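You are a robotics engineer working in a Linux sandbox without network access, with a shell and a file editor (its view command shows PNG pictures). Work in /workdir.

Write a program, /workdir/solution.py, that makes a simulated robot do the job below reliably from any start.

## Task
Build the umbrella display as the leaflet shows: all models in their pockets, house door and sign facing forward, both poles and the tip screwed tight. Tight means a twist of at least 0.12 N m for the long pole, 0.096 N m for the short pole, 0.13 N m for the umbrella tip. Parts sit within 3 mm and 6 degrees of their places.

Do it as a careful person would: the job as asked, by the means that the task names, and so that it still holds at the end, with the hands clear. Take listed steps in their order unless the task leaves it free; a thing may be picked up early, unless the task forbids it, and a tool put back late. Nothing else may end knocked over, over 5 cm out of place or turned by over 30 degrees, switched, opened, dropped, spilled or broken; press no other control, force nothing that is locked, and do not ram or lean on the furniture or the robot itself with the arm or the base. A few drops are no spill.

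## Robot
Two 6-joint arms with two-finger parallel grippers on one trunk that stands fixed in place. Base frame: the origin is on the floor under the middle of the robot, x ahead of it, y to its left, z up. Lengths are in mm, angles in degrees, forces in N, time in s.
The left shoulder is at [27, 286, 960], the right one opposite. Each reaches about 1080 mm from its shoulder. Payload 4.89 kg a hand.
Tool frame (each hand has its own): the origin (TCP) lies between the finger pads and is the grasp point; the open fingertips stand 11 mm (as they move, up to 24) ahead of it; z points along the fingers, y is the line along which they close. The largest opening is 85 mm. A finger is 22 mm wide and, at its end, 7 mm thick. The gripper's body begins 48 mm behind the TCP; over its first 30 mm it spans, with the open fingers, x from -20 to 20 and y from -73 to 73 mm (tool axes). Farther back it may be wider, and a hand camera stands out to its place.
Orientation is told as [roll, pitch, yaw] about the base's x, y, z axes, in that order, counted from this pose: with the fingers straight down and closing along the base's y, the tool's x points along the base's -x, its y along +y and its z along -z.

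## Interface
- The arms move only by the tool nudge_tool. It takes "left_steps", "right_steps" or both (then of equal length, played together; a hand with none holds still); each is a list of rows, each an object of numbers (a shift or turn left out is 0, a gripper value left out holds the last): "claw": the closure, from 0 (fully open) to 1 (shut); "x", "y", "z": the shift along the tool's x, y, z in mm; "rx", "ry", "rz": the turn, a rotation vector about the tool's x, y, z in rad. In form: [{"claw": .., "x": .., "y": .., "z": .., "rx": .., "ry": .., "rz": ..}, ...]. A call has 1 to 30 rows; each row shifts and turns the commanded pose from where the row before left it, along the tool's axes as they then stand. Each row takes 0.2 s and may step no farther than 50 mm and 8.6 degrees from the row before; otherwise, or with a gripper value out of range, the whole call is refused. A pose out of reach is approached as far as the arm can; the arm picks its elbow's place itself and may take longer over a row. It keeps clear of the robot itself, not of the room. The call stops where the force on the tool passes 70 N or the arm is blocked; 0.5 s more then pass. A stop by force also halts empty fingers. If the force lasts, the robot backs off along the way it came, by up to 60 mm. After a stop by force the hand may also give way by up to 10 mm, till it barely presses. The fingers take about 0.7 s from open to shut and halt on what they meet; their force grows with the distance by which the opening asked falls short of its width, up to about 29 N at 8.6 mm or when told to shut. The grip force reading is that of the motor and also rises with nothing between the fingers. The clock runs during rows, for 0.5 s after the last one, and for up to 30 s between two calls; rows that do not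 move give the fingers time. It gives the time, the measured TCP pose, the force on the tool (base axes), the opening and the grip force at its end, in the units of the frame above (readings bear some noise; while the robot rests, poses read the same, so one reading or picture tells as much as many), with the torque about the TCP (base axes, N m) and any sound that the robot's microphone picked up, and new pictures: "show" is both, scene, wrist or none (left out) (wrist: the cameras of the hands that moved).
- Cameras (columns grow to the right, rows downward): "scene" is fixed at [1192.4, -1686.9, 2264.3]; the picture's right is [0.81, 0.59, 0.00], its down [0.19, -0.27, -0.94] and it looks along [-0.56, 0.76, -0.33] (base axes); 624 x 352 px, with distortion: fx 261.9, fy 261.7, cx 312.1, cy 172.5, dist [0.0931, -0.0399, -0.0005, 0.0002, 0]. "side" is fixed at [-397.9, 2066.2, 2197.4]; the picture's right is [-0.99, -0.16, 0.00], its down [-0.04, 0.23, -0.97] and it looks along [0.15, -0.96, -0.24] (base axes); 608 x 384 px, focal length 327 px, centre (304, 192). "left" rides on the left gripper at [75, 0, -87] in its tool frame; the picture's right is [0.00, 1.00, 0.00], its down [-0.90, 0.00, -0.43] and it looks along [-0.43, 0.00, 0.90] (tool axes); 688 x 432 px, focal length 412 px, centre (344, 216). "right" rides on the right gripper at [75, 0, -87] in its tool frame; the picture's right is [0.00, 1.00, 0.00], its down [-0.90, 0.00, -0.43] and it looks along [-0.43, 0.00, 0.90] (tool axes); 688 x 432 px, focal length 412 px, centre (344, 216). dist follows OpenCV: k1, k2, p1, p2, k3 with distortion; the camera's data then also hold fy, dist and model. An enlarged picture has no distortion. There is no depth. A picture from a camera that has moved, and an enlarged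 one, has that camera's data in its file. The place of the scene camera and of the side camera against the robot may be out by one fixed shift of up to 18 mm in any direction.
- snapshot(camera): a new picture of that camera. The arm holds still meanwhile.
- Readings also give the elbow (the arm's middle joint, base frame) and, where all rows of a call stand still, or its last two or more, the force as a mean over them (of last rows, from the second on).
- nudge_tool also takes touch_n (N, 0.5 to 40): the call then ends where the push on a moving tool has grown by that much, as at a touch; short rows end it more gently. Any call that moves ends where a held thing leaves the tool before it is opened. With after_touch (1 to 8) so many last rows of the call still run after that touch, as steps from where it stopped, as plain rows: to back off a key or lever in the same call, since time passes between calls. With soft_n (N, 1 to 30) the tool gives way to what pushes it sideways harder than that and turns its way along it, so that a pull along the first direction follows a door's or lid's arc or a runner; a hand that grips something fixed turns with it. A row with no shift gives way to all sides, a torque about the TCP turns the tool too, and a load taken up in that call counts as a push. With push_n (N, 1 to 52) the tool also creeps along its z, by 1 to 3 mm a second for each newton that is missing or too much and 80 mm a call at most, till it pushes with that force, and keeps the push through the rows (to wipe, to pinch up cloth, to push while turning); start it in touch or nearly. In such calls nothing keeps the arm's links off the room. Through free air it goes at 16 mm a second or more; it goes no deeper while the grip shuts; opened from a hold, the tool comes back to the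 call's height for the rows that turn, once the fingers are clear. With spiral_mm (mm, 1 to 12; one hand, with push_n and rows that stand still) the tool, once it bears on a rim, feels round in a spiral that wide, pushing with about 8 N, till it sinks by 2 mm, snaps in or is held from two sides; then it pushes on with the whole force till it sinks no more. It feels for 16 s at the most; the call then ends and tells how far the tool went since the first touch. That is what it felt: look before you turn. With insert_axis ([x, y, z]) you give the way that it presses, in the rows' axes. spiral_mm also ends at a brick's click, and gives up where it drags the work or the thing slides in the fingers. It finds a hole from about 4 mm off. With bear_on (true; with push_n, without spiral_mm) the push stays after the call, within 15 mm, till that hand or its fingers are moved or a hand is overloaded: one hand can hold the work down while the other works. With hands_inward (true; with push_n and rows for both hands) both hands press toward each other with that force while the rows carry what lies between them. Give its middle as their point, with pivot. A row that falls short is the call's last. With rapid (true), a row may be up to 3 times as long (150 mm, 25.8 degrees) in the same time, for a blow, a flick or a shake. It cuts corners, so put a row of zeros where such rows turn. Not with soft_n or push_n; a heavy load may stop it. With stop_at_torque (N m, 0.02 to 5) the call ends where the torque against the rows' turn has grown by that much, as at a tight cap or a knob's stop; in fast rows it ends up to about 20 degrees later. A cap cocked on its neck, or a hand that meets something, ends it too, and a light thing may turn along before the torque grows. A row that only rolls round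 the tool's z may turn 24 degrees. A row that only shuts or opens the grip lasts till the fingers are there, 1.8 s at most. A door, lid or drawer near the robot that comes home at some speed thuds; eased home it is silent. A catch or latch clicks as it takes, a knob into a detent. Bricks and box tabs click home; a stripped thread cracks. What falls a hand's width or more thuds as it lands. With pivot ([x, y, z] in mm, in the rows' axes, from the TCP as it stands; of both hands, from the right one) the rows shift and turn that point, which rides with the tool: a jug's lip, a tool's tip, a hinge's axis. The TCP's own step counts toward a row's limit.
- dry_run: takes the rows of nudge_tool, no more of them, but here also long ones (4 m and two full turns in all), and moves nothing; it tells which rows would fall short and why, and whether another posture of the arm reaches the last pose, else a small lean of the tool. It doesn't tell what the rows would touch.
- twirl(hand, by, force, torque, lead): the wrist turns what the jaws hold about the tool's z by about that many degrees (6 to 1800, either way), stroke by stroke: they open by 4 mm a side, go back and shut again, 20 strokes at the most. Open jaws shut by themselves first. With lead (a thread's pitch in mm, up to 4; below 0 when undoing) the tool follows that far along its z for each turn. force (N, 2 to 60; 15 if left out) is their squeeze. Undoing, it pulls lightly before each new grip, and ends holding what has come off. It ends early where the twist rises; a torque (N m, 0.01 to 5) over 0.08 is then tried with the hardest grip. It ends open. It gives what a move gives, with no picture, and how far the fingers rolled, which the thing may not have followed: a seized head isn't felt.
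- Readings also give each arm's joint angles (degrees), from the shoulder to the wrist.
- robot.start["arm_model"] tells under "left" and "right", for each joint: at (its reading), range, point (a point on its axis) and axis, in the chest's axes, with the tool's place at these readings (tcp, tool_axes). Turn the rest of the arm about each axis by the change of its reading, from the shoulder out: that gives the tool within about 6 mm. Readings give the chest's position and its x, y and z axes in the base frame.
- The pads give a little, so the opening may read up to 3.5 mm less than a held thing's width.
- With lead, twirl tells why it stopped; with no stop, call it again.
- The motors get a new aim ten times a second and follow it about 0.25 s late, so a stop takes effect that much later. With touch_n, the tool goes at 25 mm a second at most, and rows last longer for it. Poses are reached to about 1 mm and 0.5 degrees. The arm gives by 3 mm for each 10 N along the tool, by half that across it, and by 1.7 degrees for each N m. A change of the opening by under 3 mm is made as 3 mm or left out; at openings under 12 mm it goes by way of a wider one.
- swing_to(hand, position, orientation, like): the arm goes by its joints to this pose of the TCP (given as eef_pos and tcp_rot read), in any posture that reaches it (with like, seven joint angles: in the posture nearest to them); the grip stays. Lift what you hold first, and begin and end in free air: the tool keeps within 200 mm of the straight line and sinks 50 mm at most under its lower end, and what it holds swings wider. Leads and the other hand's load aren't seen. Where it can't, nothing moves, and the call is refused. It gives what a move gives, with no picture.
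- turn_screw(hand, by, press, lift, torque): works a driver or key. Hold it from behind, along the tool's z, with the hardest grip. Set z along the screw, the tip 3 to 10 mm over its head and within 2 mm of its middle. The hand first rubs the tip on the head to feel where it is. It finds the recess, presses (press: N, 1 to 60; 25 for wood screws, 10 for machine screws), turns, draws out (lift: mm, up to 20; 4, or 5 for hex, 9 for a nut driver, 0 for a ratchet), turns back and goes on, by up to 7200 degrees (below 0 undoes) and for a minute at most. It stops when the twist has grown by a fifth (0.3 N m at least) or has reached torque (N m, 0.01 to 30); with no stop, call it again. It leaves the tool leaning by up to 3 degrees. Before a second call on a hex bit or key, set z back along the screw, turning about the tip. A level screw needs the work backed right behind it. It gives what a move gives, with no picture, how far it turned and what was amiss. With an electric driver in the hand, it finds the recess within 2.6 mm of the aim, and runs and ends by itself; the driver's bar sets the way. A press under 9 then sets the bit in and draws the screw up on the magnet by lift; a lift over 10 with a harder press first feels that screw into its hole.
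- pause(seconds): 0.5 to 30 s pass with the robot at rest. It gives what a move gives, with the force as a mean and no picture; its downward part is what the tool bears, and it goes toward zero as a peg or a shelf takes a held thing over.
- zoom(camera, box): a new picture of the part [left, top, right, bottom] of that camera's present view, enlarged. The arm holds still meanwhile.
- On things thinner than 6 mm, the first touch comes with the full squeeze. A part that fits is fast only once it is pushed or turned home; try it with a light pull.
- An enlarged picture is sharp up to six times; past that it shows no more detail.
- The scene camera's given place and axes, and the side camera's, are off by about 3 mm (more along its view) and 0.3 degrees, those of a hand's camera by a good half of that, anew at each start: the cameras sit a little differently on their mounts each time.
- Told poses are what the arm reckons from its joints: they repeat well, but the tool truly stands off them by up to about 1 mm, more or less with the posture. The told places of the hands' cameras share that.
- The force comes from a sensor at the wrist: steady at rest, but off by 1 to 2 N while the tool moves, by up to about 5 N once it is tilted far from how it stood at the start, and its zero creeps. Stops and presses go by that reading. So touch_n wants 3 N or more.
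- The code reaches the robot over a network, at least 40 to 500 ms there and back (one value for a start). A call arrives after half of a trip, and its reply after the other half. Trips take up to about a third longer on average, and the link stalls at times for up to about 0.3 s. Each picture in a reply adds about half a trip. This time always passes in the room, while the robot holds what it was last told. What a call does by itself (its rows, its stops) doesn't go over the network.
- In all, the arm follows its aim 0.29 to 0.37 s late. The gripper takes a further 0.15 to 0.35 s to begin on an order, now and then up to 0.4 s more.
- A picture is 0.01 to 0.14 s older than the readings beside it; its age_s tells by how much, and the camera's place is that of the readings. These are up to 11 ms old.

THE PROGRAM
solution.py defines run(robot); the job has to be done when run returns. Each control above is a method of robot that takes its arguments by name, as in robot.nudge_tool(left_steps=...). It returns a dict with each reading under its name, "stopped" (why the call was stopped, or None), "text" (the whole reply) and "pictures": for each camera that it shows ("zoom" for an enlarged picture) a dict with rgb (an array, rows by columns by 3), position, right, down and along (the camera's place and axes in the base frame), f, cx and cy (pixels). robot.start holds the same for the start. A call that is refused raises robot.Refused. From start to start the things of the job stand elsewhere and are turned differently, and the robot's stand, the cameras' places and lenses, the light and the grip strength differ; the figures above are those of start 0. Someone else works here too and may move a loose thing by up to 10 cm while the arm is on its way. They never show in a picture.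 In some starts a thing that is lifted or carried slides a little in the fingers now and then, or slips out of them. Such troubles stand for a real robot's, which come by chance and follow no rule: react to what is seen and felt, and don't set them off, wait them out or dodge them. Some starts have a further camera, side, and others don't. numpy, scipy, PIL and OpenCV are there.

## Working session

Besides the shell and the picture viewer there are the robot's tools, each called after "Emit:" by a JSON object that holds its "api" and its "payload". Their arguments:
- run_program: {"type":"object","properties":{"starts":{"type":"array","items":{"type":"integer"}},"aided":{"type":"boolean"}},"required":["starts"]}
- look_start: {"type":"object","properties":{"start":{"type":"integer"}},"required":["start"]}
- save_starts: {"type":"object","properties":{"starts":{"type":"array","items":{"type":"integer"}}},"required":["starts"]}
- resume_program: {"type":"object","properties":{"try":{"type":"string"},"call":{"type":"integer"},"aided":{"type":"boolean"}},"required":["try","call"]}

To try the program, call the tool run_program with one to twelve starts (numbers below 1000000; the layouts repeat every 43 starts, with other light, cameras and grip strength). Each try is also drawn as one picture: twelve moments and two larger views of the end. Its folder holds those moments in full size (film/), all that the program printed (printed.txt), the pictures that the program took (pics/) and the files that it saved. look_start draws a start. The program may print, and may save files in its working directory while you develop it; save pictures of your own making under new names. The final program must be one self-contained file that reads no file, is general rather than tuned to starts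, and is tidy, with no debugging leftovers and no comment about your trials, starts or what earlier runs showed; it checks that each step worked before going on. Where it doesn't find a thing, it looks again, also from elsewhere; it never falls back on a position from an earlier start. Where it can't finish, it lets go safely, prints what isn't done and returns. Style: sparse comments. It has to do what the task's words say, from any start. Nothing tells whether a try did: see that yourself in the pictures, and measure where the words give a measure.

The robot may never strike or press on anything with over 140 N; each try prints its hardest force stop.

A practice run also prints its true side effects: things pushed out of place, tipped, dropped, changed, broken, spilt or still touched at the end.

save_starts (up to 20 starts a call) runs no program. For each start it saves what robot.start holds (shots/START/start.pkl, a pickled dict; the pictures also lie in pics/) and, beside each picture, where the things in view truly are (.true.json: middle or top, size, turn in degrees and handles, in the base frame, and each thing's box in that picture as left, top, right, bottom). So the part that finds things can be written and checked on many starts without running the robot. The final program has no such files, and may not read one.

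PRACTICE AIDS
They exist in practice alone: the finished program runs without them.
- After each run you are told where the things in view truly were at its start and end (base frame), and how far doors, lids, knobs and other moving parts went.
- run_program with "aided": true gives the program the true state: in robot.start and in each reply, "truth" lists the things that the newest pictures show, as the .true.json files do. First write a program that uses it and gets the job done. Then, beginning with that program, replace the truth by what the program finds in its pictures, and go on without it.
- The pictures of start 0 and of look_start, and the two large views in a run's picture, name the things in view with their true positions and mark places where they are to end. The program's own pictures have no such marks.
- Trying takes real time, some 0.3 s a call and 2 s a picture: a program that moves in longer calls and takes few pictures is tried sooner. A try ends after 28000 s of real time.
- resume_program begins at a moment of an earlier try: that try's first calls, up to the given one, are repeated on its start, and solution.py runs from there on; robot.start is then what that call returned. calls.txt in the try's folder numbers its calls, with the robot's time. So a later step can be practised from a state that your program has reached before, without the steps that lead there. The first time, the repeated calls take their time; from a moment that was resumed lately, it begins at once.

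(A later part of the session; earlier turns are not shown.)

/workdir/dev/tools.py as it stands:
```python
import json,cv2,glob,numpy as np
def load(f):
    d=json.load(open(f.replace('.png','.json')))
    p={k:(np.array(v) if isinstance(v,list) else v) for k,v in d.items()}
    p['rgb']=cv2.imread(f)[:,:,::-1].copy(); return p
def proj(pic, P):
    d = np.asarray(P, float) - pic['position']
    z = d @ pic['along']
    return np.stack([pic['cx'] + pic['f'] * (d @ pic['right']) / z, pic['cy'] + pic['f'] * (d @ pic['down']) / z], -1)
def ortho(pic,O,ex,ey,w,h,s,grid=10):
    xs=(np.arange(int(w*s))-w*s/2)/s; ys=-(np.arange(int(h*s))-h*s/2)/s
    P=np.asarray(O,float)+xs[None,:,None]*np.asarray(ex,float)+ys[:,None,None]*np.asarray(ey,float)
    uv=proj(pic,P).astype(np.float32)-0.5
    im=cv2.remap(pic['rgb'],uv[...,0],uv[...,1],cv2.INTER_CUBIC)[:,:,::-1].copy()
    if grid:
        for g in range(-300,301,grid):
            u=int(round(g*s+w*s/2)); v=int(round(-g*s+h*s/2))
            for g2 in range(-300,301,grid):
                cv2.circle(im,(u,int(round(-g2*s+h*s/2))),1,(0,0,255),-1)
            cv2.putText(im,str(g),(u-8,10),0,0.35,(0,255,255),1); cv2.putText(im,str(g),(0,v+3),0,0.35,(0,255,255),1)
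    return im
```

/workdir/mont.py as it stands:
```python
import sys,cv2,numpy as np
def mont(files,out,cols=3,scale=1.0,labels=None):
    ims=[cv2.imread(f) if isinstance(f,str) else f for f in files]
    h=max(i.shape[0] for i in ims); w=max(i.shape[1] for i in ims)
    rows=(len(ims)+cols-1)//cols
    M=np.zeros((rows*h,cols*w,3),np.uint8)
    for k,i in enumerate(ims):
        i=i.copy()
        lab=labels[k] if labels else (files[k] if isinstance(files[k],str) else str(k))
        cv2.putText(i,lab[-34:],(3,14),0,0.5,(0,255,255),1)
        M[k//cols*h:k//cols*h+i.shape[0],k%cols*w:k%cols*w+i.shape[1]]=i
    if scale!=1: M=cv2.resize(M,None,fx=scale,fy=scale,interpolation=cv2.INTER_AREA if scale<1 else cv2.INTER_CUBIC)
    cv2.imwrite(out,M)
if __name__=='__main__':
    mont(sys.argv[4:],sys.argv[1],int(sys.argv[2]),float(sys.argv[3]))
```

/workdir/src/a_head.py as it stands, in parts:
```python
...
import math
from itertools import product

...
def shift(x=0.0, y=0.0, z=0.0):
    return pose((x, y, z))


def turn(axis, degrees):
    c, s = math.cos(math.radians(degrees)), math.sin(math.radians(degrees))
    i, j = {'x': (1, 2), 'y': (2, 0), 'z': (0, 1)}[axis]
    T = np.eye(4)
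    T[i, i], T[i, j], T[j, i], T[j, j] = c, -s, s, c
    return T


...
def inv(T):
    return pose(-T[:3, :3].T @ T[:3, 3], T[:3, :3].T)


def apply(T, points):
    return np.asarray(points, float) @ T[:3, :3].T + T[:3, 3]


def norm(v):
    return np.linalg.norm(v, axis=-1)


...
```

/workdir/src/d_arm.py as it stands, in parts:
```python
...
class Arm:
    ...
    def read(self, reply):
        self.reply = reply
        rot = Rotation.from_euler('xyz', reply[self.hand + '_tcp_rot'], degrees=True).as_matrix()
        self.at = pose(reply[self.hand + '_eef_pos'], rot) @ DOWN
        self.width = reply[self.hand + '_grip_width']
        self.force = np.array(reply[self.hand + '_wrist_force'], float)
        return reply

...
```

View /workdir/pics/m.png

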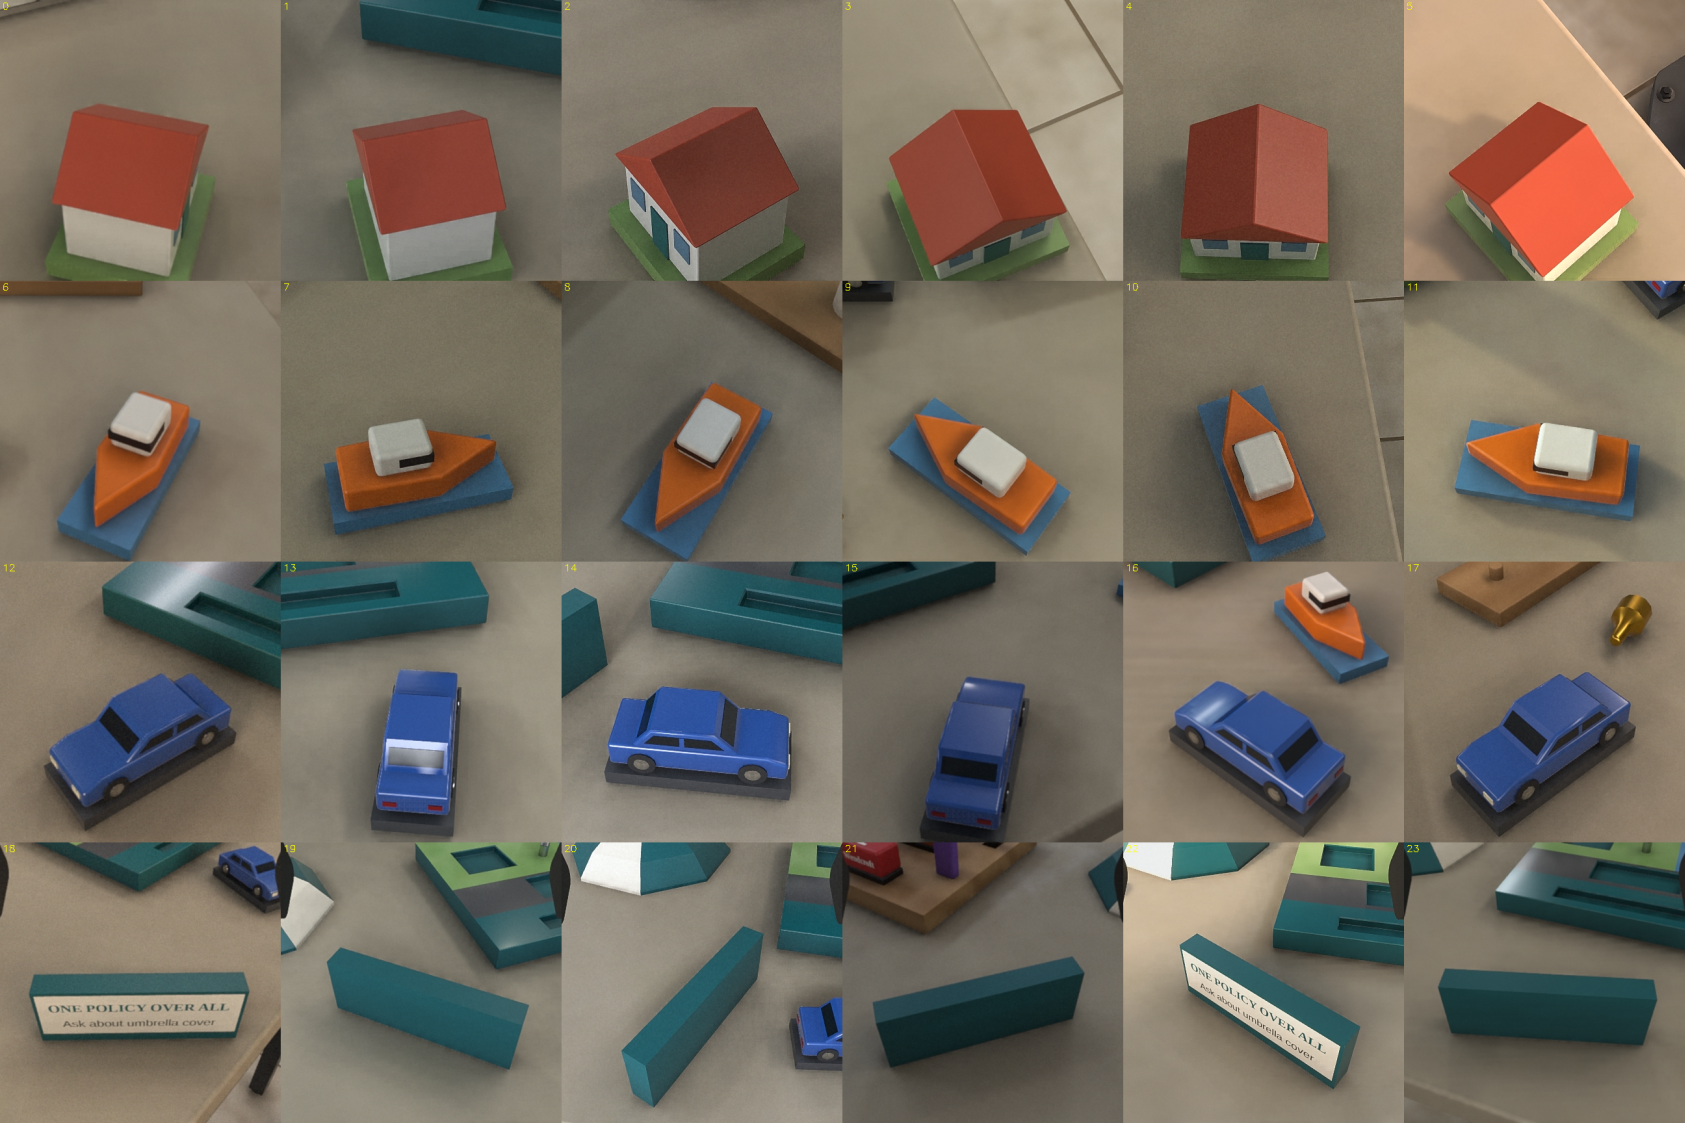

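View /workdir/pics/m2.png

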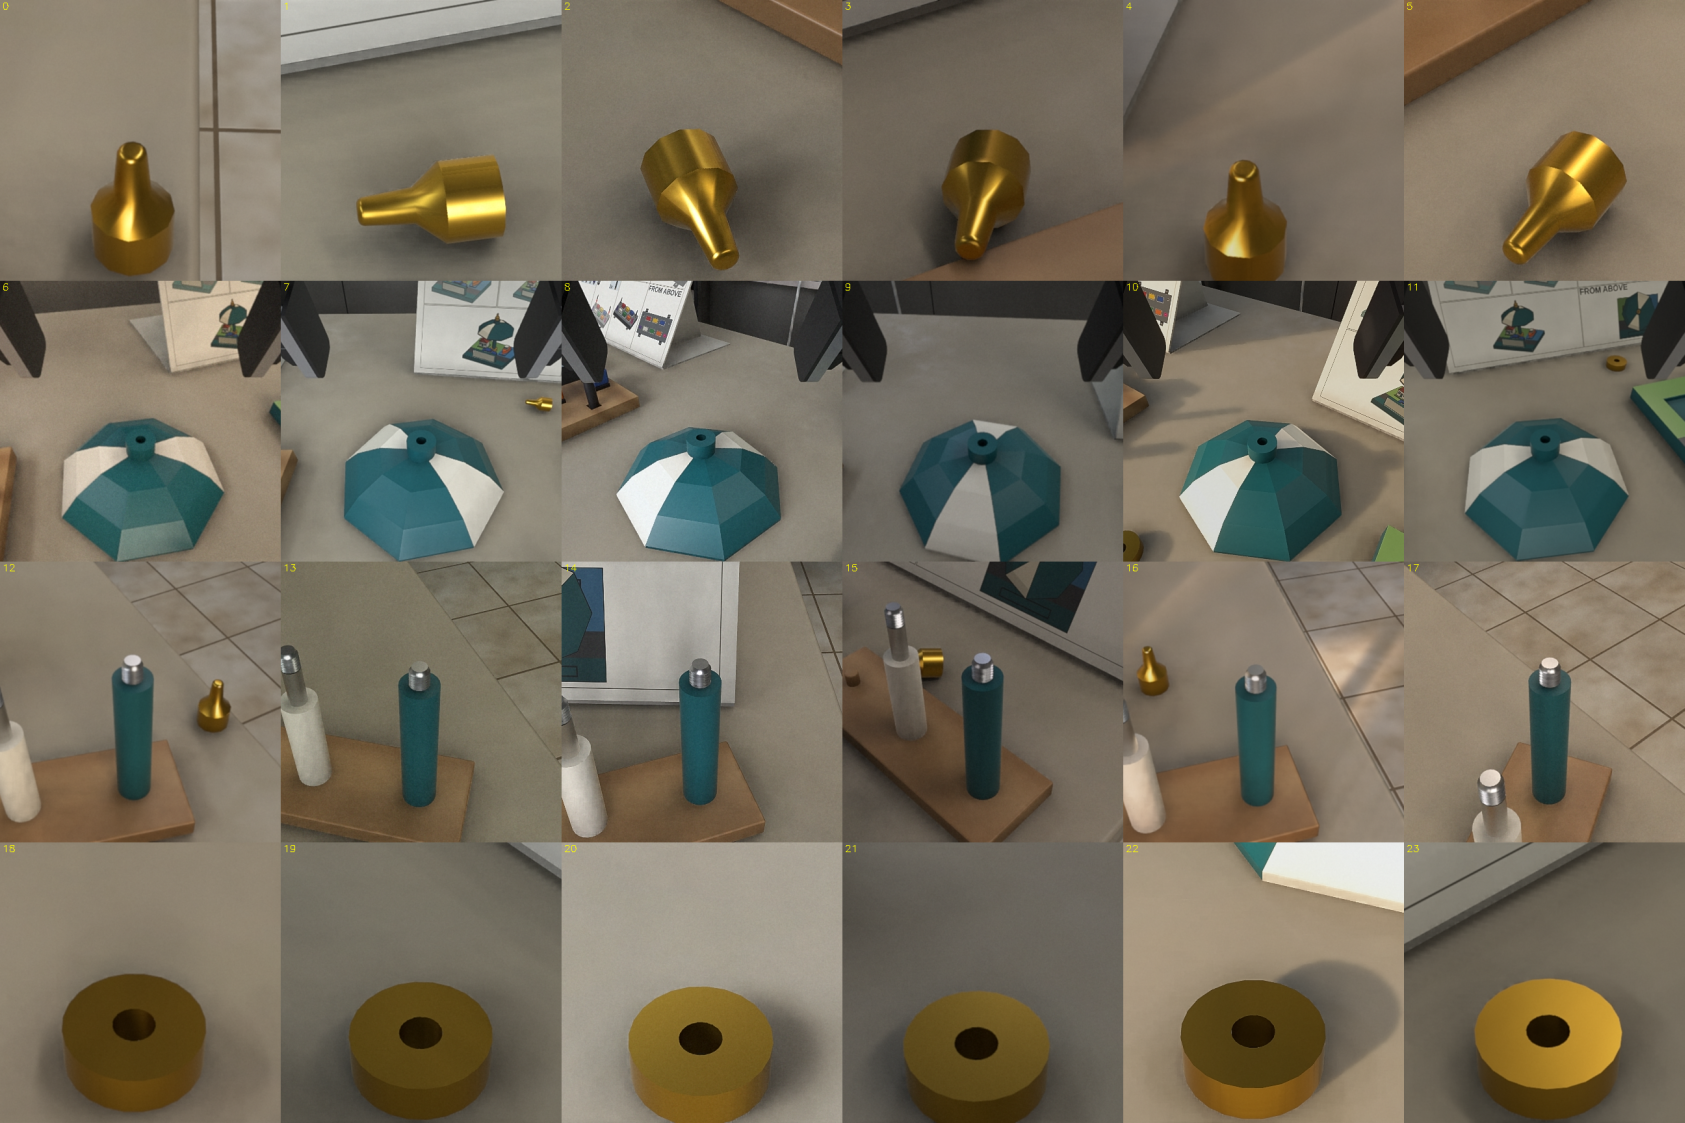

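```bash
cd /workdir; python - <<'E'
import pickle,glob,numpy as np,cv2
from mont import mont
fs=sorted(glob.glob('runs/01[56]_start*/**/data.pkl',recursive=True))
D=[pickle.load(open(f,'rb')) for f in fs]
p=D[1]['data'][7]['pic']; print({k:v for k,v in p.items() if k!='rgb'})
for f,d in zip(fs,D):
    print(f[9:17],d['start']['chest position'],d['start']['chest axes'][0],[np.median(e['pic']['rgb'].reshape(-1,3),0).astype(int).tolist() for e in d['data'] if e['tag'] in('survey','foot ring')][:8])
ims=[]
for k in (4,6,11):
    l=[e['pic']['rgb'][::-1,::-1,::-1] for e in D[k]['data'] if e['tag']=='survey']
    ims+=l[0::2]+l[1::2]
mont(ims,'pics/m.png',3,0.7)
E
```

```text
{'position': array([ 710.3,  155.3, 1021.4]), 'right': array([-9.e-04,  1.e+00,  0.e+00]), 'down': array([9.024e-01, 8.000e-04, 4.309e-01]), 'along': array([ 4.309e-01,  4.000e-04, -9.024e-01]), 'f': 412.4, 'cx': 344.0, 'cy': 216.0, 'age_s': 0.019}
start0/d [0.0, -0.1, 960.1] [1.0, -0.0002, 0.0] [[138, 125, 107], [129, 120, 107], [140, 125, 105], [130, 121, 106], [135, 122, 101], [127, 119, 103], [133, 122, 104], [136, 125, 107]]
start1/d [0.2, -0.0, 960.0] [1.0, -0.0002, 0.0] [[157, 143, 127], [130, 119, 104], [155, 141, 124], [121, 111, 96], [146, 136, 118], [125, 116, 100], [162, 147, 129], [149, 135, 119]]
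start16/ [-0.0, -0.1, 960.1] [1.0, -0.0002, 0.0] [[144, 138, 124], [121, 115, 98], [134, 129, 114], [115, 109, 92], [128, 125, 110], [112, 107, 90], [100, 96, 84], [110, 105, 92]]
start19/ [0.0, -0.1, 960.2] [1.0, 0.0, 0.0] [[157, 137, 107], [101, 96, 79], [160, 142, 111], [100, 95, 77], [139, 121, 95], [123, 116, 94], [150, 132, 102], [151, 132, 102]]
start2/d [-0.2, -0.2, 960.1] [1.0, 0.0002, 0.0] [[148, 143, 133], [113, 105, 93], [144, 138, 127], [130, 123, 109], [145, 139, 128], [128, 124, 110], [155, 148, 135], [165, 158, 145]]
start23/ [0.1, 0.1, 960.1] [1.0, -0.0002, 0.0] [[124, 113, 98], [120, 117, 107], [114, 103, 89], [117, 114, 102], [125, 114, 98], [131, 126, 115], [110, 103, 85], [111, 100, 84]]
start27/ [-0.0, -0.0, 960.0] [1.0, -0.0002, 0.0] [[105, 101, 92], [102, 95, 87], [115, 110, 100], [109, 102, 91], [105, 102, 92], [108, 102, 92], [109, 103, 93], [98, 93, 84]]
start3/d [0.1, -0.1, 960.0] [1.0, -0.0002, 0.0] [[141, 139, 124], [156, 149, 128], [139, 138, 121], [143, 138, 118], [136, 135, 121], [151, 146, 131], [148, 149, 129], [146, 146, 124]]
start4/d [0.0, -0.1, 959.9] [1.0, -0.0002, 0.0] [[147, 139, 123], [157, 143, 126], [130, 122, 105], [141, 129, 112], [125, 121, 101], [121, 111, 96], [206, 185, 156], [165, 148, 124]]
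start6/d [-0.1, 0.1, 960.0] [1.0, -0.0002, 0.0] [[124, 115, 97], [134, 126, 113], [117, 108, 90], [132, 124, 111], [124, 115, 97], [112, 105, 94], [120, 109, 92], [124, 112, 95]]
start7/d [-0.0, 0.0, 959.9] [1.0, -0.0002, 0.0] [[133, 124, 108], [143, 128, 109], [128, 120, 103], [146, 131, 111], [119, 114, 97], [149, 135, 114], [113, 103, 86], [114, 105, 87]]
start9/d [-0.0, -0.1, 960.1] [1.0, -0.0002, 0.0] [[171, 144, 116], [137, 131, 112], [191, 165, 134], [146, 141, 120], [187, 161, 128], [144, 138, 116], [200, 169, 137], [174, 148, 123]]
```

View /workdir/pics/m.png

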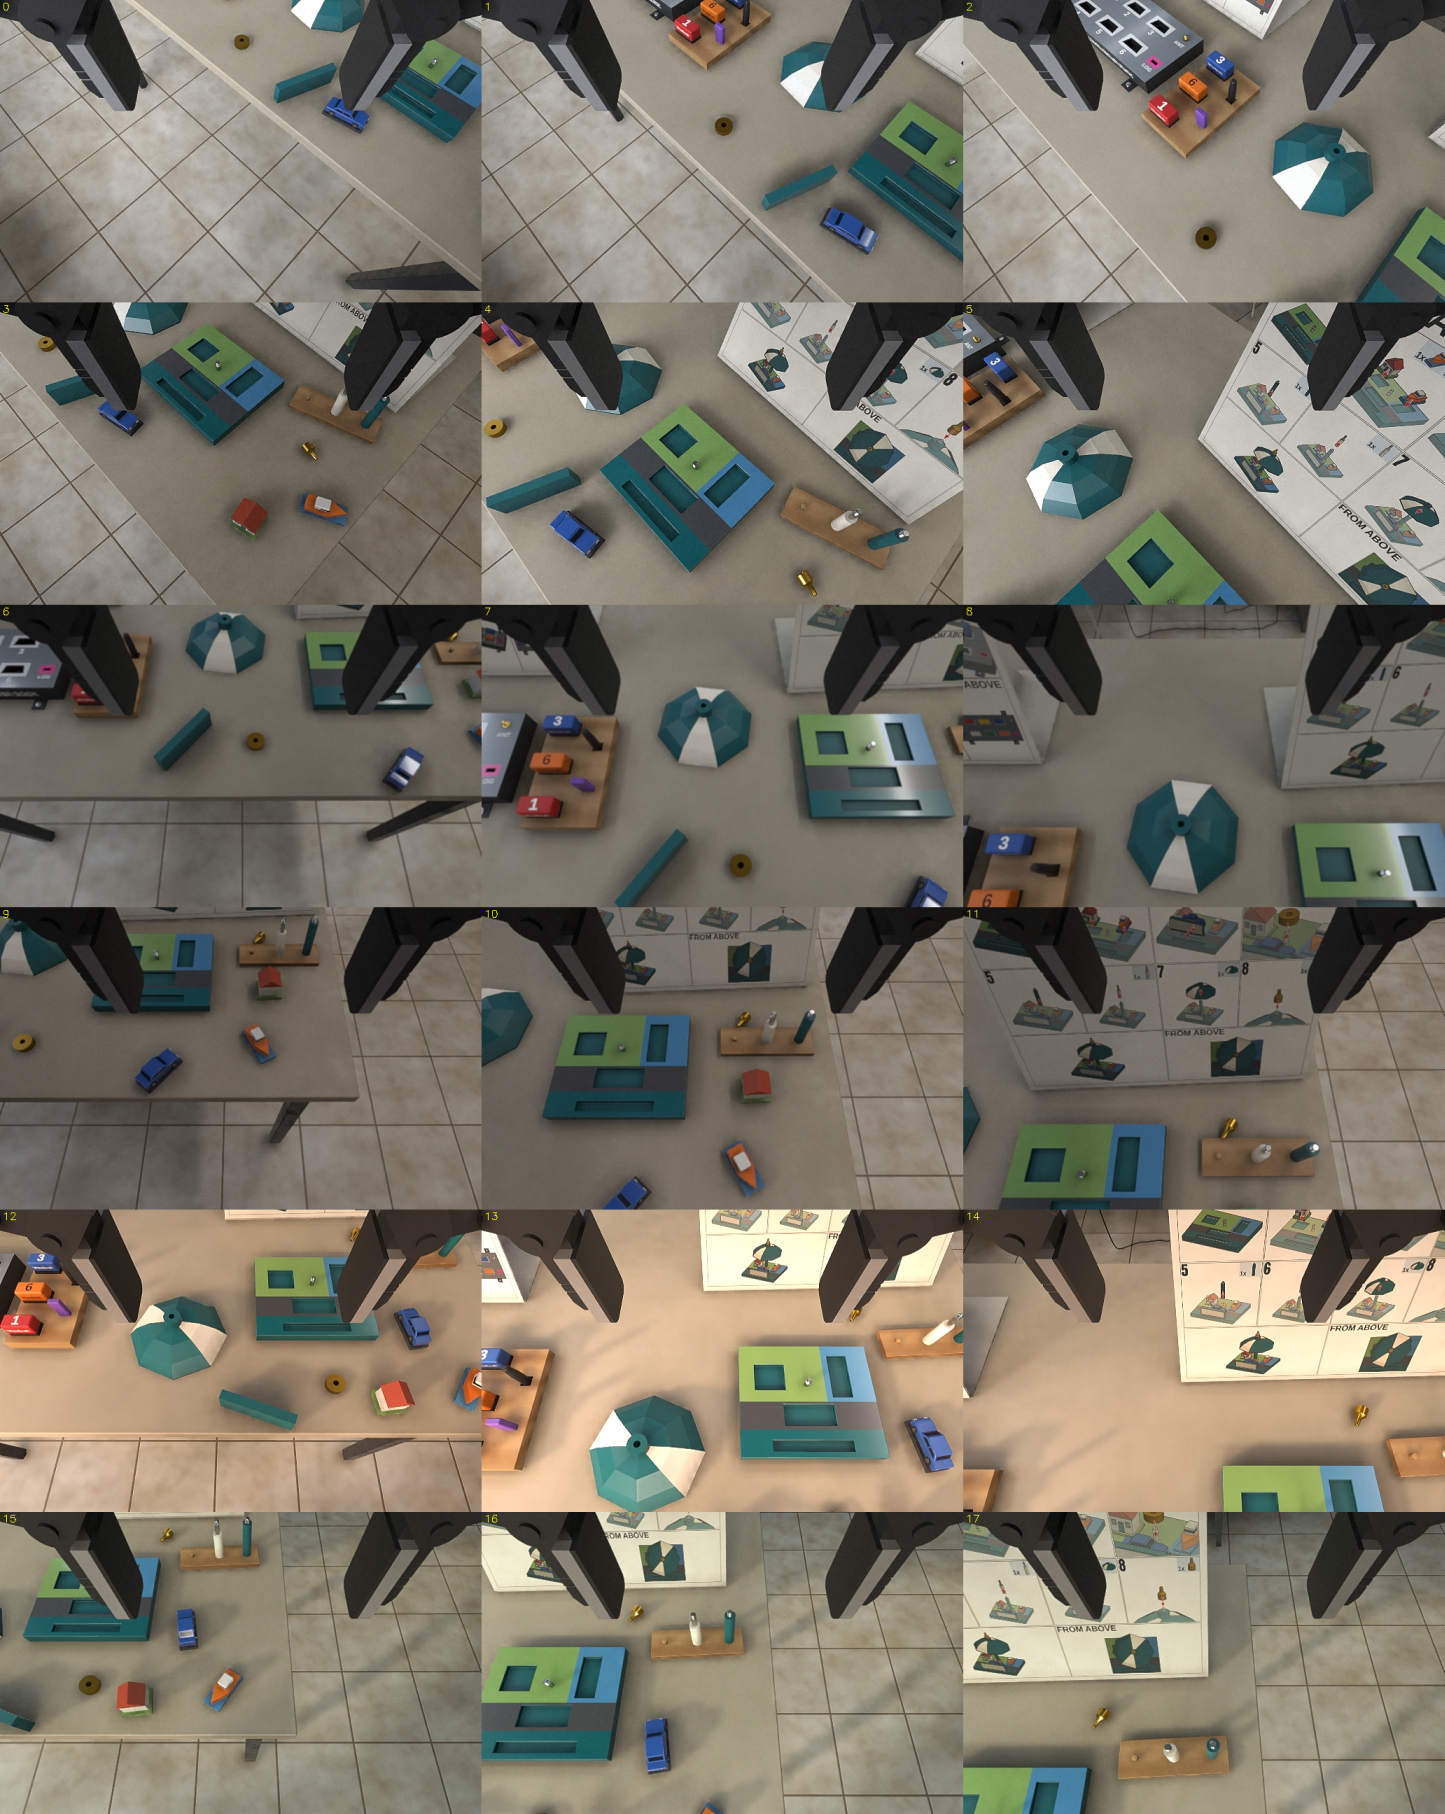

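```bash
cd /workdir; ls runs/006_start0/pics | grep png | tr '\n' ' '; ls pics; tail -12 runs/006_start0/calls.txt | cut -c1-200
```

```text
000_left.png 000_right.png 000_scene.png 000_side.png 021_left.png 024_left.png 026_left.png 028_left.png 031_left.png 034_left.png 036_zoom.png 038_left.png 039_zoom.png 041_left.png 042_zoom.png 045_left.png 046_zoom.png 051_right.png 054_right.png 055_right.png 056_zoom.png 058_right.png 059_zoom.png 062_right.png 064_right.png 065_zoom.png m.png
m2.png
44 55.2 s nudge_tool
45 55.3 s snapshot
46 55.4 s snapshot
47 55.4 s zoom
48 57.1 s nudge_tool
49 57.1 s snapshot
50 57.2 s zoom
51 62.5 s nudge_tool
52 62.5 s snapshot
53 65.6 s nudge_tool
54 65.6 s snapshot
55 65.7 s zoom
```

```bash
cd /workdir; python mont.py pics/m.png 2 1 runs/006_start0/pics/0{54,58,62,64}_right.png; grep -n "claw\|go(" runs/006_start0/solution.py | tail -12
```

```text
40:    def claw(s, c):
41:        return s.nudge([dict(claw=c)])
65:        L.claw(c); print(c,end=' '); st(L)
69:        L.go([770,105,930], rpy(0,0,yaw)); st(L)
71:    L.go([770,105,930], rpy(0,0,0))
73:        p,R=aim(L,[770,105,760],280,az,el); L.go(p,R); st(L); zoom_at(L,[770,105,760],190)
75:    L.go([600,150,900], rpy(0,0,0))
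76:    p,R=aim(Rr,[600,150,990],420,90,10); Rr.go([500,-300,1000],R); Rr.go(p,R); st(Rr)
78:    L.go([600,150,900], rpy(0,0,-90)); robot.snapshot(camera='right'); zoom_at(Rr,[600,150,940],150)
79:    L.claw(0.65); zoom_at(Rr,[600,150,940],150)
80:    L.go([600,150,900], rpy(0,0,90)); robot.snapshot(camera='right')
81:    L.go([600,150,900], rpy(0,0,0)); zoom_at(Rr,[590,150,970],220)
```

View /workdir/pics/m.png

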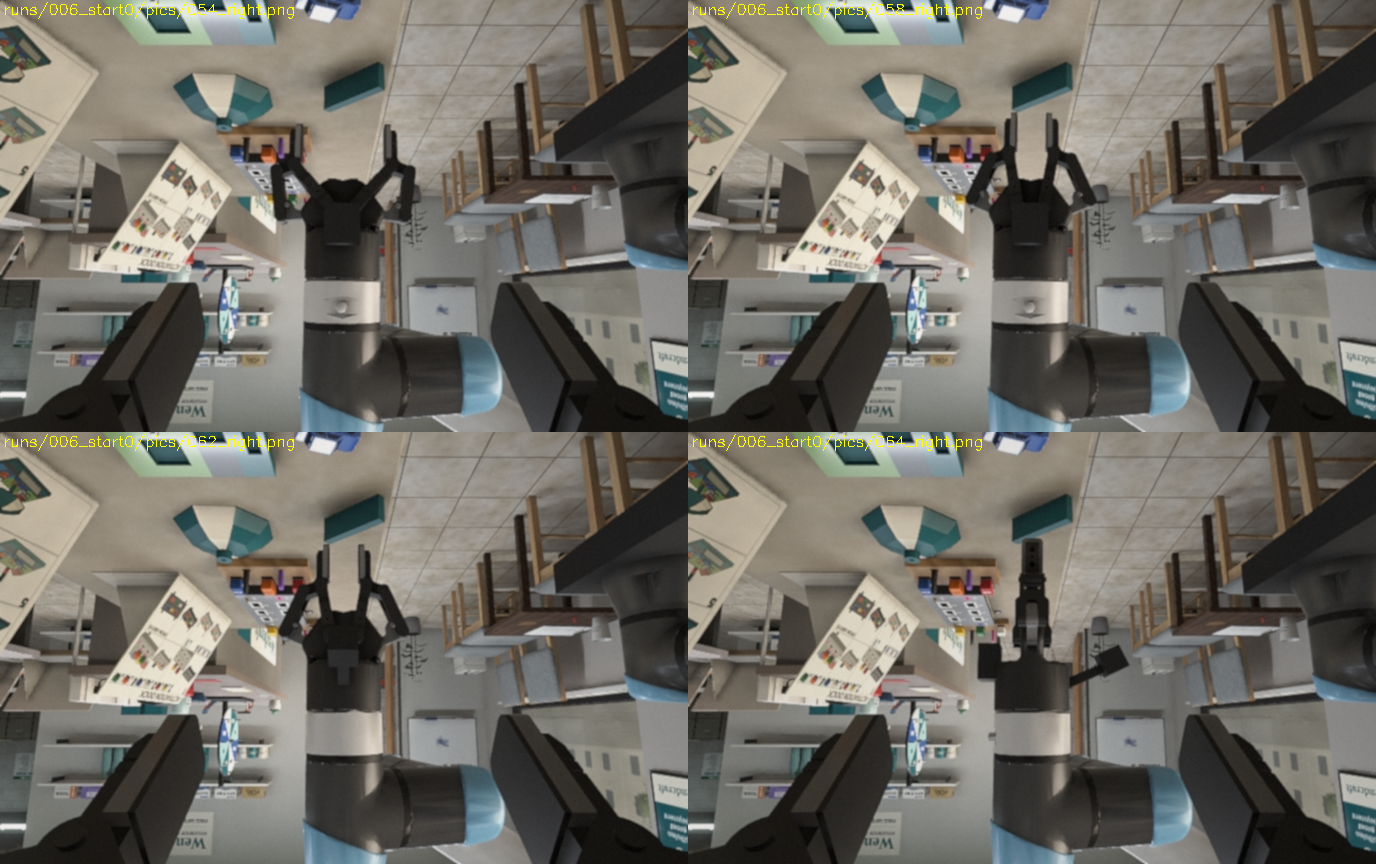

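```bash
cd /workdir; python - <<'E'
import sys; sys.path.insert(0,'dev')
from tools import *
from mont import mont
a=ortho(load('runs/006_start0/pics/059_zoom.png'),[600,150,940],[1,0,0],[0,0,1],170,150,4.5)
b=ortho(load('runs/006_start0/pics/065_zoom.png'),[600,150,940],[1,0,0],[0,0,1],170,150,4.5)
mont([a,b],'pics/m.png',2)
E
```

```text
(no output)
```

View /workdir/pics/m.png

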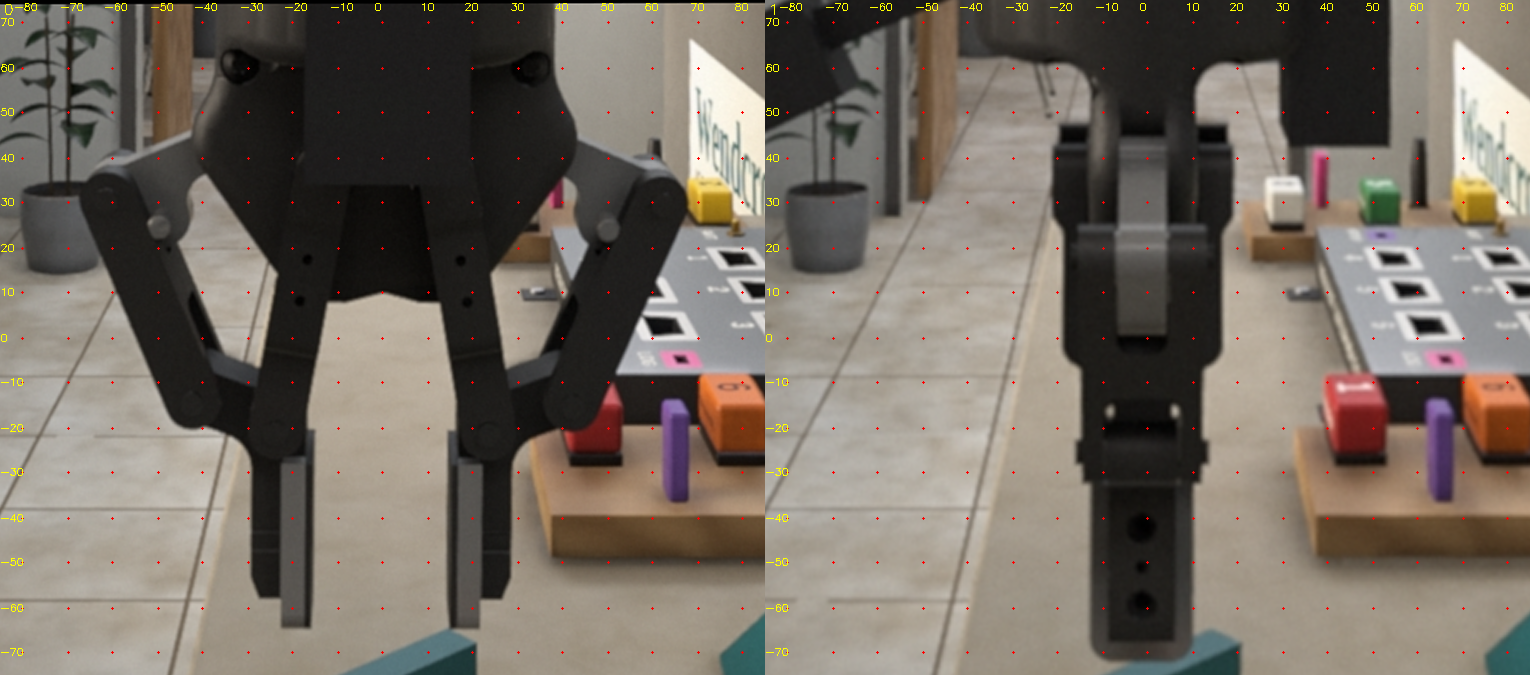

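```bash
cd /workdir; cat > src/b_shapes.py <<'E'


# ---------------------------------------------------------------- shapes

class Solid:
    """A convex piece of one paint."""

    def __init__(self, paint, corners):
        self.paint, self.corners = PAINT_NAMES.index(paint), np.array(corners, float)
        hull = ConvexHull(self.corners)
        planes, face = np.unique(hull.equations.round(5) + 0.0, axis=0, return_inverse=True)
        face = face.ravel()
        self.normals, self.offsets = planes[:, :3], planes[:, 3]
        self.centre = (self.corners.min(0) + self.corners.max(0)) / 2
        self.radius = norm(self.corners - self.centre).max()
        self.triangles = self.corners[hull.simplices]
        self.edges = [(*self.corners[np.delete(hull.simplices[i], k)], self.normals[face[i]], self.normals[face[j]])
                      for i, row in enumerate(hull.neighbors) for k, j in enumerate(row) if face[i] < face[j]]

    def meet(self, origin, rays):
        """Indices of the unit rays that hit, and their depths."""
        v = self.centre - origin
        near = np.flatnonzero(v @ v - (rays @ v) ** 2 < self.radius ** 2)
        slope = rays[near] @ self.normals.T
        slope[slope == 0] = 1e-12
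        t = -(self.normals @ origin + self.offsets) / slope
        enter, leave = np.where(slope < 0, t, -np.inf).max(1), np.where(slope > 0, t, np.inf).min(1)
        hit = (enter < leave) & (enter > 0)
        return near[hit], enter[hit]

    def skin(self, spacing):
        points = []
        for a, b, c in self.triangles:
            n = math.ceil(max(norm(b - a), norm(c - a), norm(c - b)) / spacing)
            i, j = np.nonzero(np.add.outer(np.arange(n + 1), np.arange(n + 1)) <= n)
            points.append(a + np.outer(i, b - a) / n + np.outer(j, c - a) / n)
        points = np.vstack(points)
        return points[np.unique(np.floor(points / spacing * 1.5), axis=0, return_index=True)[1]]


class Model:
    def __init__(self, *solids):
        self.solids = solids
        self.corners = np.vstack([s.corners for s in solids])
        self.edges = np.array([e for s in solids for e in s.edges])
        self.centre = (self.corners.min(0) + self.corners.max(0)) / 2
        self.radius = norm(self.corners - self.centre).max()


def box(paint, x, y, z):
    """Each span is a pair, or a half width about the middle."""
    return Solid(paint, list(product(*[s if isinstance(s, tuple) else (-s, s) for s in (x, y, z)])))


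def mirrored(paint, axis, corners):
    corners = np.array(corners, float)
    return Solid(paint, np.vstack([corners, corners * (1 - 2 * np.eye(3)[axis])]))


def lathe(paint, profile, sides=24, at=(0, 0), span=(0, 360)):
    angles = np.radians(np.arange(span[0], min(span[1] + 1, span[0] + 360), 360 / sides))
    return Solid(paint, [(at[0] + r * math.cos(a), at[1] + r * math.sin(a), z) for r, z in profile for a in angles])


def stud(foot, top, at=(0, 0)):
    return lathe('steel', [(3.9, foot), (3.9, top - 2), (3, top)], 12, at)


def cast(origin, rays, scene):
    """Depth, paint and owner of what each ray meets first among (model, pose) pairs."""
    depth, paint, owner = np.full(len(rays), np.inf), np.full(len(rays), -1), np.full(len(rays), -1)
    for k, (model, T) in enumerate(scene):
        o = apply(inv(T), origin)
        d = rays @ T[:3, :3]
        v = model.centre - o
        near = np.flatnonzero(v @ v - (d @ v) ** 2 < model.radius ** 2)
        d = d[near]
        for solid in model.solids if len(near) else ():
            i, t = solid.meet(o, d)
            i = near[i]
            first = t < depth[i]
            i = i[first]
            depth[i], paint[i], owner[i] = t[first], solid.paint, k
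    return depth, paint, owner


def fingertip(width):
    """How far the fingertips stand ahead of the TCP."""
    return math.sqrt(57.5 ** 2 - (width / 2 - 5.7) ** 2) - 33


@lru_cache(None)
def fingers(width):
    h, tip = width / 2, fingertip(width)
    solids = [box('black', 20, 42, (-100, -48))]
    for s in (1, -1):
        solids += [box('black', 11, (s * h, s * (h + 7)), (tip - 37, tip)),
                   box('black', 8, (s * (h + 7), s * (h + 13.5)), (tip - 40, tip - 6)),
                   mirrored('black', 0, [(x, s * y, z) for x, y, z in [
                       (14, h + 1, tip - 37), (14, h + 15, tip - 37), (14, h + 1, tip - 50), (14, h + 33, tip - 44),
                       (20, 10, -66), (14, 73, -66), (20, 10, -86), (14, 73, -86)]])]
    return Model(*solids)


@lru_cache(None)
def hand_points(width):
    body = [box('black', (30, 100), 19, (-135, -83)), box('black', (-55, -30), 20, (-120, -82)),
            lathe('black', [(40, -100), (40, -190)], 12)]
    fine = [s.skin(3) for s in fingers(width).solids[1:] if s.radius < 25]
    coarse = [s.skin(7) for s in (*fingers(width).solids, *body) if s.radius >= 25]
    return np.vstack(fine + coarse)
E
cat > dev/models0.py <<'E'
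# parametrised models for fitting
SPEC = {}
SPEC['base'] = dict(gx=28, ry=-7, ty=-48, hx0=-77.2, hx1=-30.8, hy0=10.8, hy1=53.2, bx0=37.3, bx1=67.7, by0=-0.2, by1=68.2, cx=37.2, cy0=-42.2, cy1=-9.8, sx=56.2, sy0=-78.2, sy1=-61.8, sty=20, stz=39), lambda p: Model(
    box('teal', 100, 85, (0, 19.95)), box('green', (-100, p.gx), (p.ry, 85), (19.9, 20)), box('sky', (p.gx, 100), (p.ry, 85), (19.9, 20)),
    box('grey', 100, (p.ty, p.ry), (19.9, 20)),
    box('teal', (p.hx0, p.hx1), (p.hy0, p.hy1), (19.9, 20.03)), box('teal', (p.bx0, p.bx1), (p.by0, p.by1), (19.9, 20.03)),
    box('teal', p.cx, (p.cy0, p.cy1), (19.9, 20.03)), box('teal', p.sx, (p.sy0, p.sy1), (19.9, 20.03)), stud(20, p.stz, (0, p.sty)))
SPEC['house'] = dict(px=22, py=20, pz=7, wx=18, wy=16, ez=29, rx=20, ry=18, rz=47, dx=4, dz=22, w0=8, w1=15, wz0=16, wz1=24), lambda p: Model(
    box('green', p.px, p.py, (0, p.pz)), box('white', p.wx, p.wy, (p.pz, p.ez)),
    mirrored('red', 1, [(-p.rx, p.ry, p.ez), (p.rx, p.ry, p.ez), (0, p.ry, p.rz)]),
    box('teal', p.dx, (-p.wy - .3, -15), (p.pz, p.dz)), *[box('sky', (s * p.w0, s * p.w1), (-p.wy - .3, -15), (p.wz0, p.wz1)) for s in (1, -1)])
SPEC['boat'] = dict(px=14, py=33, pz=6, hz=19, bow=-30, sy=-6, sx=12, ty=28, tx=11, bow0=-30, sx0=12, tx0=11, ty0=28, cx=8, cy0=-4, cy1=15.6, cz=31, bz0=24, bz1=28, by=5), lambda p: Model(
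    box('sky', p.px, p.py, (0, p.pz)),
    mirrored('orange', 0, [(0, p.bow, p.hz), (p.sx, p.sy, p.hz), (p.tx, p.ty, p.hz), (0, p.bow0, p.pz), (p.sx0, p.sy, p.pz), (p.tx0, p.ty0, p.pz)]),
    box('white', p.cx, (p.cy0, p.cy1), (p.hz, p.cz)), box('black', p.cx + .3, (p.cy0 - .3, p.by), (p.bz0, p.bz1)))
SPEC['car'] = dict(px=36, py=15, pz=6, z0=10, x0=-34, x1=34, y=14, zr=21, zf=18, xm=14, zm=21, c0=-24, c1=14, cy=13, t0=-17, t1=6, ty=11, tz=31), lambda p: Model(
    box('grey', p.px, p.py, (0, p.pz)),
    mirrored('blue', 1, [(p.x0, p.y, p.z0), (p.x1, p.y, p.z0), (p.x0, p.y, p.zr), (p.x1, p.y, p.zf), (p.xm, p.y, p.zm)]),
    mirrored('blue', 1, [(p.c0, p.cy, 20), (p.c1, p.cy, 20), (p.t0, p.ty, p.tz), (p.t1, p.ty, p.tz)]))
SPEC['sign'] = dict(x=55, y=7, z=40, lx=52, z0=8, z1=37), lambda p: Model(
    box('teal', p.x, p.y, (0, p.z)), box('white', p.lx, (-p.y - .1, -6), (p.z0, p.z1)))
SPEC['ring'] = dict(r=15, z=10, h=4.4), lambda p: Model(lathe('brass', [(p.r, 0), (p.r, p.z)], 32), lathe('black', [(p.h, 9), (p.h, p.z + .03)], 16))
SPEC['long'] = dict(r=8, z=70, t=79), lambda p: Model(lathe('teal', [(p.r, 0), (p.r, p.z)]), stud(p.z, p.t))
SPEC['short'] = dict(r=8, z=50, t=77), lambda p: Model(lathe('white', [(p.r, 0), (p.r, p.z)]), stud(p.z, p.t))
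SPEC['tip'] = dict(r=9, z1=10.5, r2=3.6, z2=16.5, r3=2.7, z3=30), lambda p: Model(
    lathe('brass', [(p.r, 0), (p.r, p.z1), (p.r2, p.z2)]), lathe('brass', [(p.r2, p.z2), (p.r3, p.z3)], 16))
def _canopy(p):
    prof = [(p.r0, p.z0), (p.r1, p.z1), (p.r2, p.z2), (p.r3, p.z3)]
    return Model(lathe('teal', prof, 8), *[lathe('white', [(r, z + .2) for r, z in prof], 8, span=(a, a + 45)) for a in (p.w, p.w + 180)],
                 lathe('teal', [(p.hr, 40), (p.hr, p.hz)]), lathe('black', [(p.h, 50), (p.h, p.hz + .03)], 16))
SPEC['canopy'] = dict(r0=82, z0=1, r1=66, z1=21, r2=40, z2=37, r3=12, z3=45, hr=13, hz=57, h=4.4, w=45), _canopy
SPEC['board'] = dict(x=75, y=25, z=10, pr=3.5, pz=20, px=52), lambda p: Model(box('wood', p.x, p.y, (0, p.z)), *[lathe('wood', [(p.pr, p.z), (p.pr, p.pz)], 12, (x, 0)) for x in (-p.px, 0, p.px)])
TRUE = dict(base='display base', house='display house', boat='display boat', car='display car', sign='display sign', ring='foot ring', long='long pole', short='short pole', tip='umbrella tip', canopy='umbrella canopy', board='pole board')
from types import SimpleNamespace as NS
def build(n, **kw): return SPEC[n][1](NS(**{**SPEC[n][0], **kw}))
def true_pose(t):
    T = shift(t['centre'][0], t['centre'][1], t['foot_top_z'][0]) @ turn('z', t['yaw'])
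    return T
E
sed -i 's/^from itertools import product/from functools import lru_cache\nfrom itertools import product/' src/a_head.py
python - <<'E'
import pickle,glob
for f in sorted(glob.glob('runs/01[56]_start*/data.pkl'))[:4]:
    print(pickle.load(open(f,'rb'))['truth']['umbrella tip'])
E
cat > dev/stats.py <<'E'
import pickle,glob,sys
sys.path.insert(0,'.')
from mont import mont
exec(open('src/a_head.py').read())
PAINT_NAMES='teal green sky grey white red orange blue brass wood steel black'.split()
exec(open('src/b_shapes.py').read()); exec(open('dev/models0.py').read())
M={n:build(n) for n in SPEC}
out={k:[] for k in range(-1,12)}; ims=[]
COL=np.array([[0,128,128],[0,255,0],[100,180,255],[90,90,90],[255,255,255],[255,0,0],[255,128,0],[0,0,255],[200,170,0],[160,100,50],[200,200,220],[0,0,0],[128,110,100]],np.uint8)
for f in sorted(glob.glob('runs/01[56]_start*/data.pkl')):
    d=pickle.load(open(f,'rb'))
    sc=[(M[n],true_pose(d['truth'][t])) for n,t in TRUE.items() if t in d['truth'] and not (n=='tip' and d['truth'][t]['tilt'])]
    ref={h:np.median(np.vstack([e['pic']['rgb'][:300].reshape(-1,3) for e in d['data'] if e['tag']=='survey' and e['hand']==h]),0) for h in('left','right')}
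    for e in d['data']:
        p=e['pic']; v,u=np.mgrid[0:432:3,0:688:3]
        r=((u.ravel()+.5-p['cx'])/p['f'])[:,None]*p['right']+((v.ravel()+.5-p['cy'])/p['f'])[:,None]*p['down']+p['along']
        r/=norm(r)[:,None]
        dep,pa,ow=cast(p['position'],r,sc+[(fingers(85),e['tool'])])
        pa=pa.reshape(u.shape); ow=ow.reshape(u.shape)
        rgb=cv2.GaussianBlur(p['rgb'].astype(np.float32),(0,0),.8)[::3,::3]/ref[e['hand']]
        k=int(p['f']/412*1.5)*2+1
        for c in range(-1,12):
            m=cv2.erode(((pa==c)&(ow<len(sc))).astype(np.uint8),np.ones((k,k)))>0
            x=rgb[m]
            if len(x): out[c].append(x[np.random.permutation(len(x))[:max(5,int(len(x)**.5))]])
        if f.endswith('start3/data.pkl') and (e['tag'] not in('survey','base') or len(ims)<2):
            ims.append((cv2.resize(COL[pa],(688,432),interpolation=0)//3+p['rgb']//3*2)[::-1,::-1,::-1])
pickle.dump({c:np.vstack(x) for c,x in out.items() if x},open('dev/colours.pkl','wb'))
mont(ims[:2]+ims[2::2],'pics/m.png',4,0.6)
E
time python dev/stats.py; python -c "import matplotlib; print(matplotlib.__version__)"
```

```text
{'name': 'umbrella tip', 'centre': [787.0, -215.0, 755.0], 'size': [18.0, 18.0, 30.0], 'yaw': 27.0, 'tilt': 0, 'foot_top_z': [740.0, 770.0]}
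{'name': 'umbrella tip', 'centre': [710.0, 27.0, 749.0], 'size': [18.0, 18.0, 30.0], 'yaw': 19.0, 'tilt': 90, 'foot_top_z': [740.0, 758.0]}
{'name': 'umbrella tip', 'centre': [929.0, 323.0, 749.0], 'size': [18.0, 18.0, 30.0], 'yaw': 101.0, 'tilt': 90, 'foot_top_z': [740.0, 758.0]}
{'name': 'umbrella tip', 'centre': [311.0, 39.0, 749.0], 'size': [18.0, 18.0, 30.0], 'yaw': 142.0, 'tilt': 90, 'foot_top_z': [740.0, 758.0]}
real	0m6.183s
user	0m7.772s
sys	0m0.210s
Traceback (most recent call last):
  File "<string>", line 1, in <module>
    import matplotlib; print(matplotlib.__version__)
    ^^^^^^^^^^^^^^^^^
ModuleNotFoundError: No module named 'matplotlib'
```

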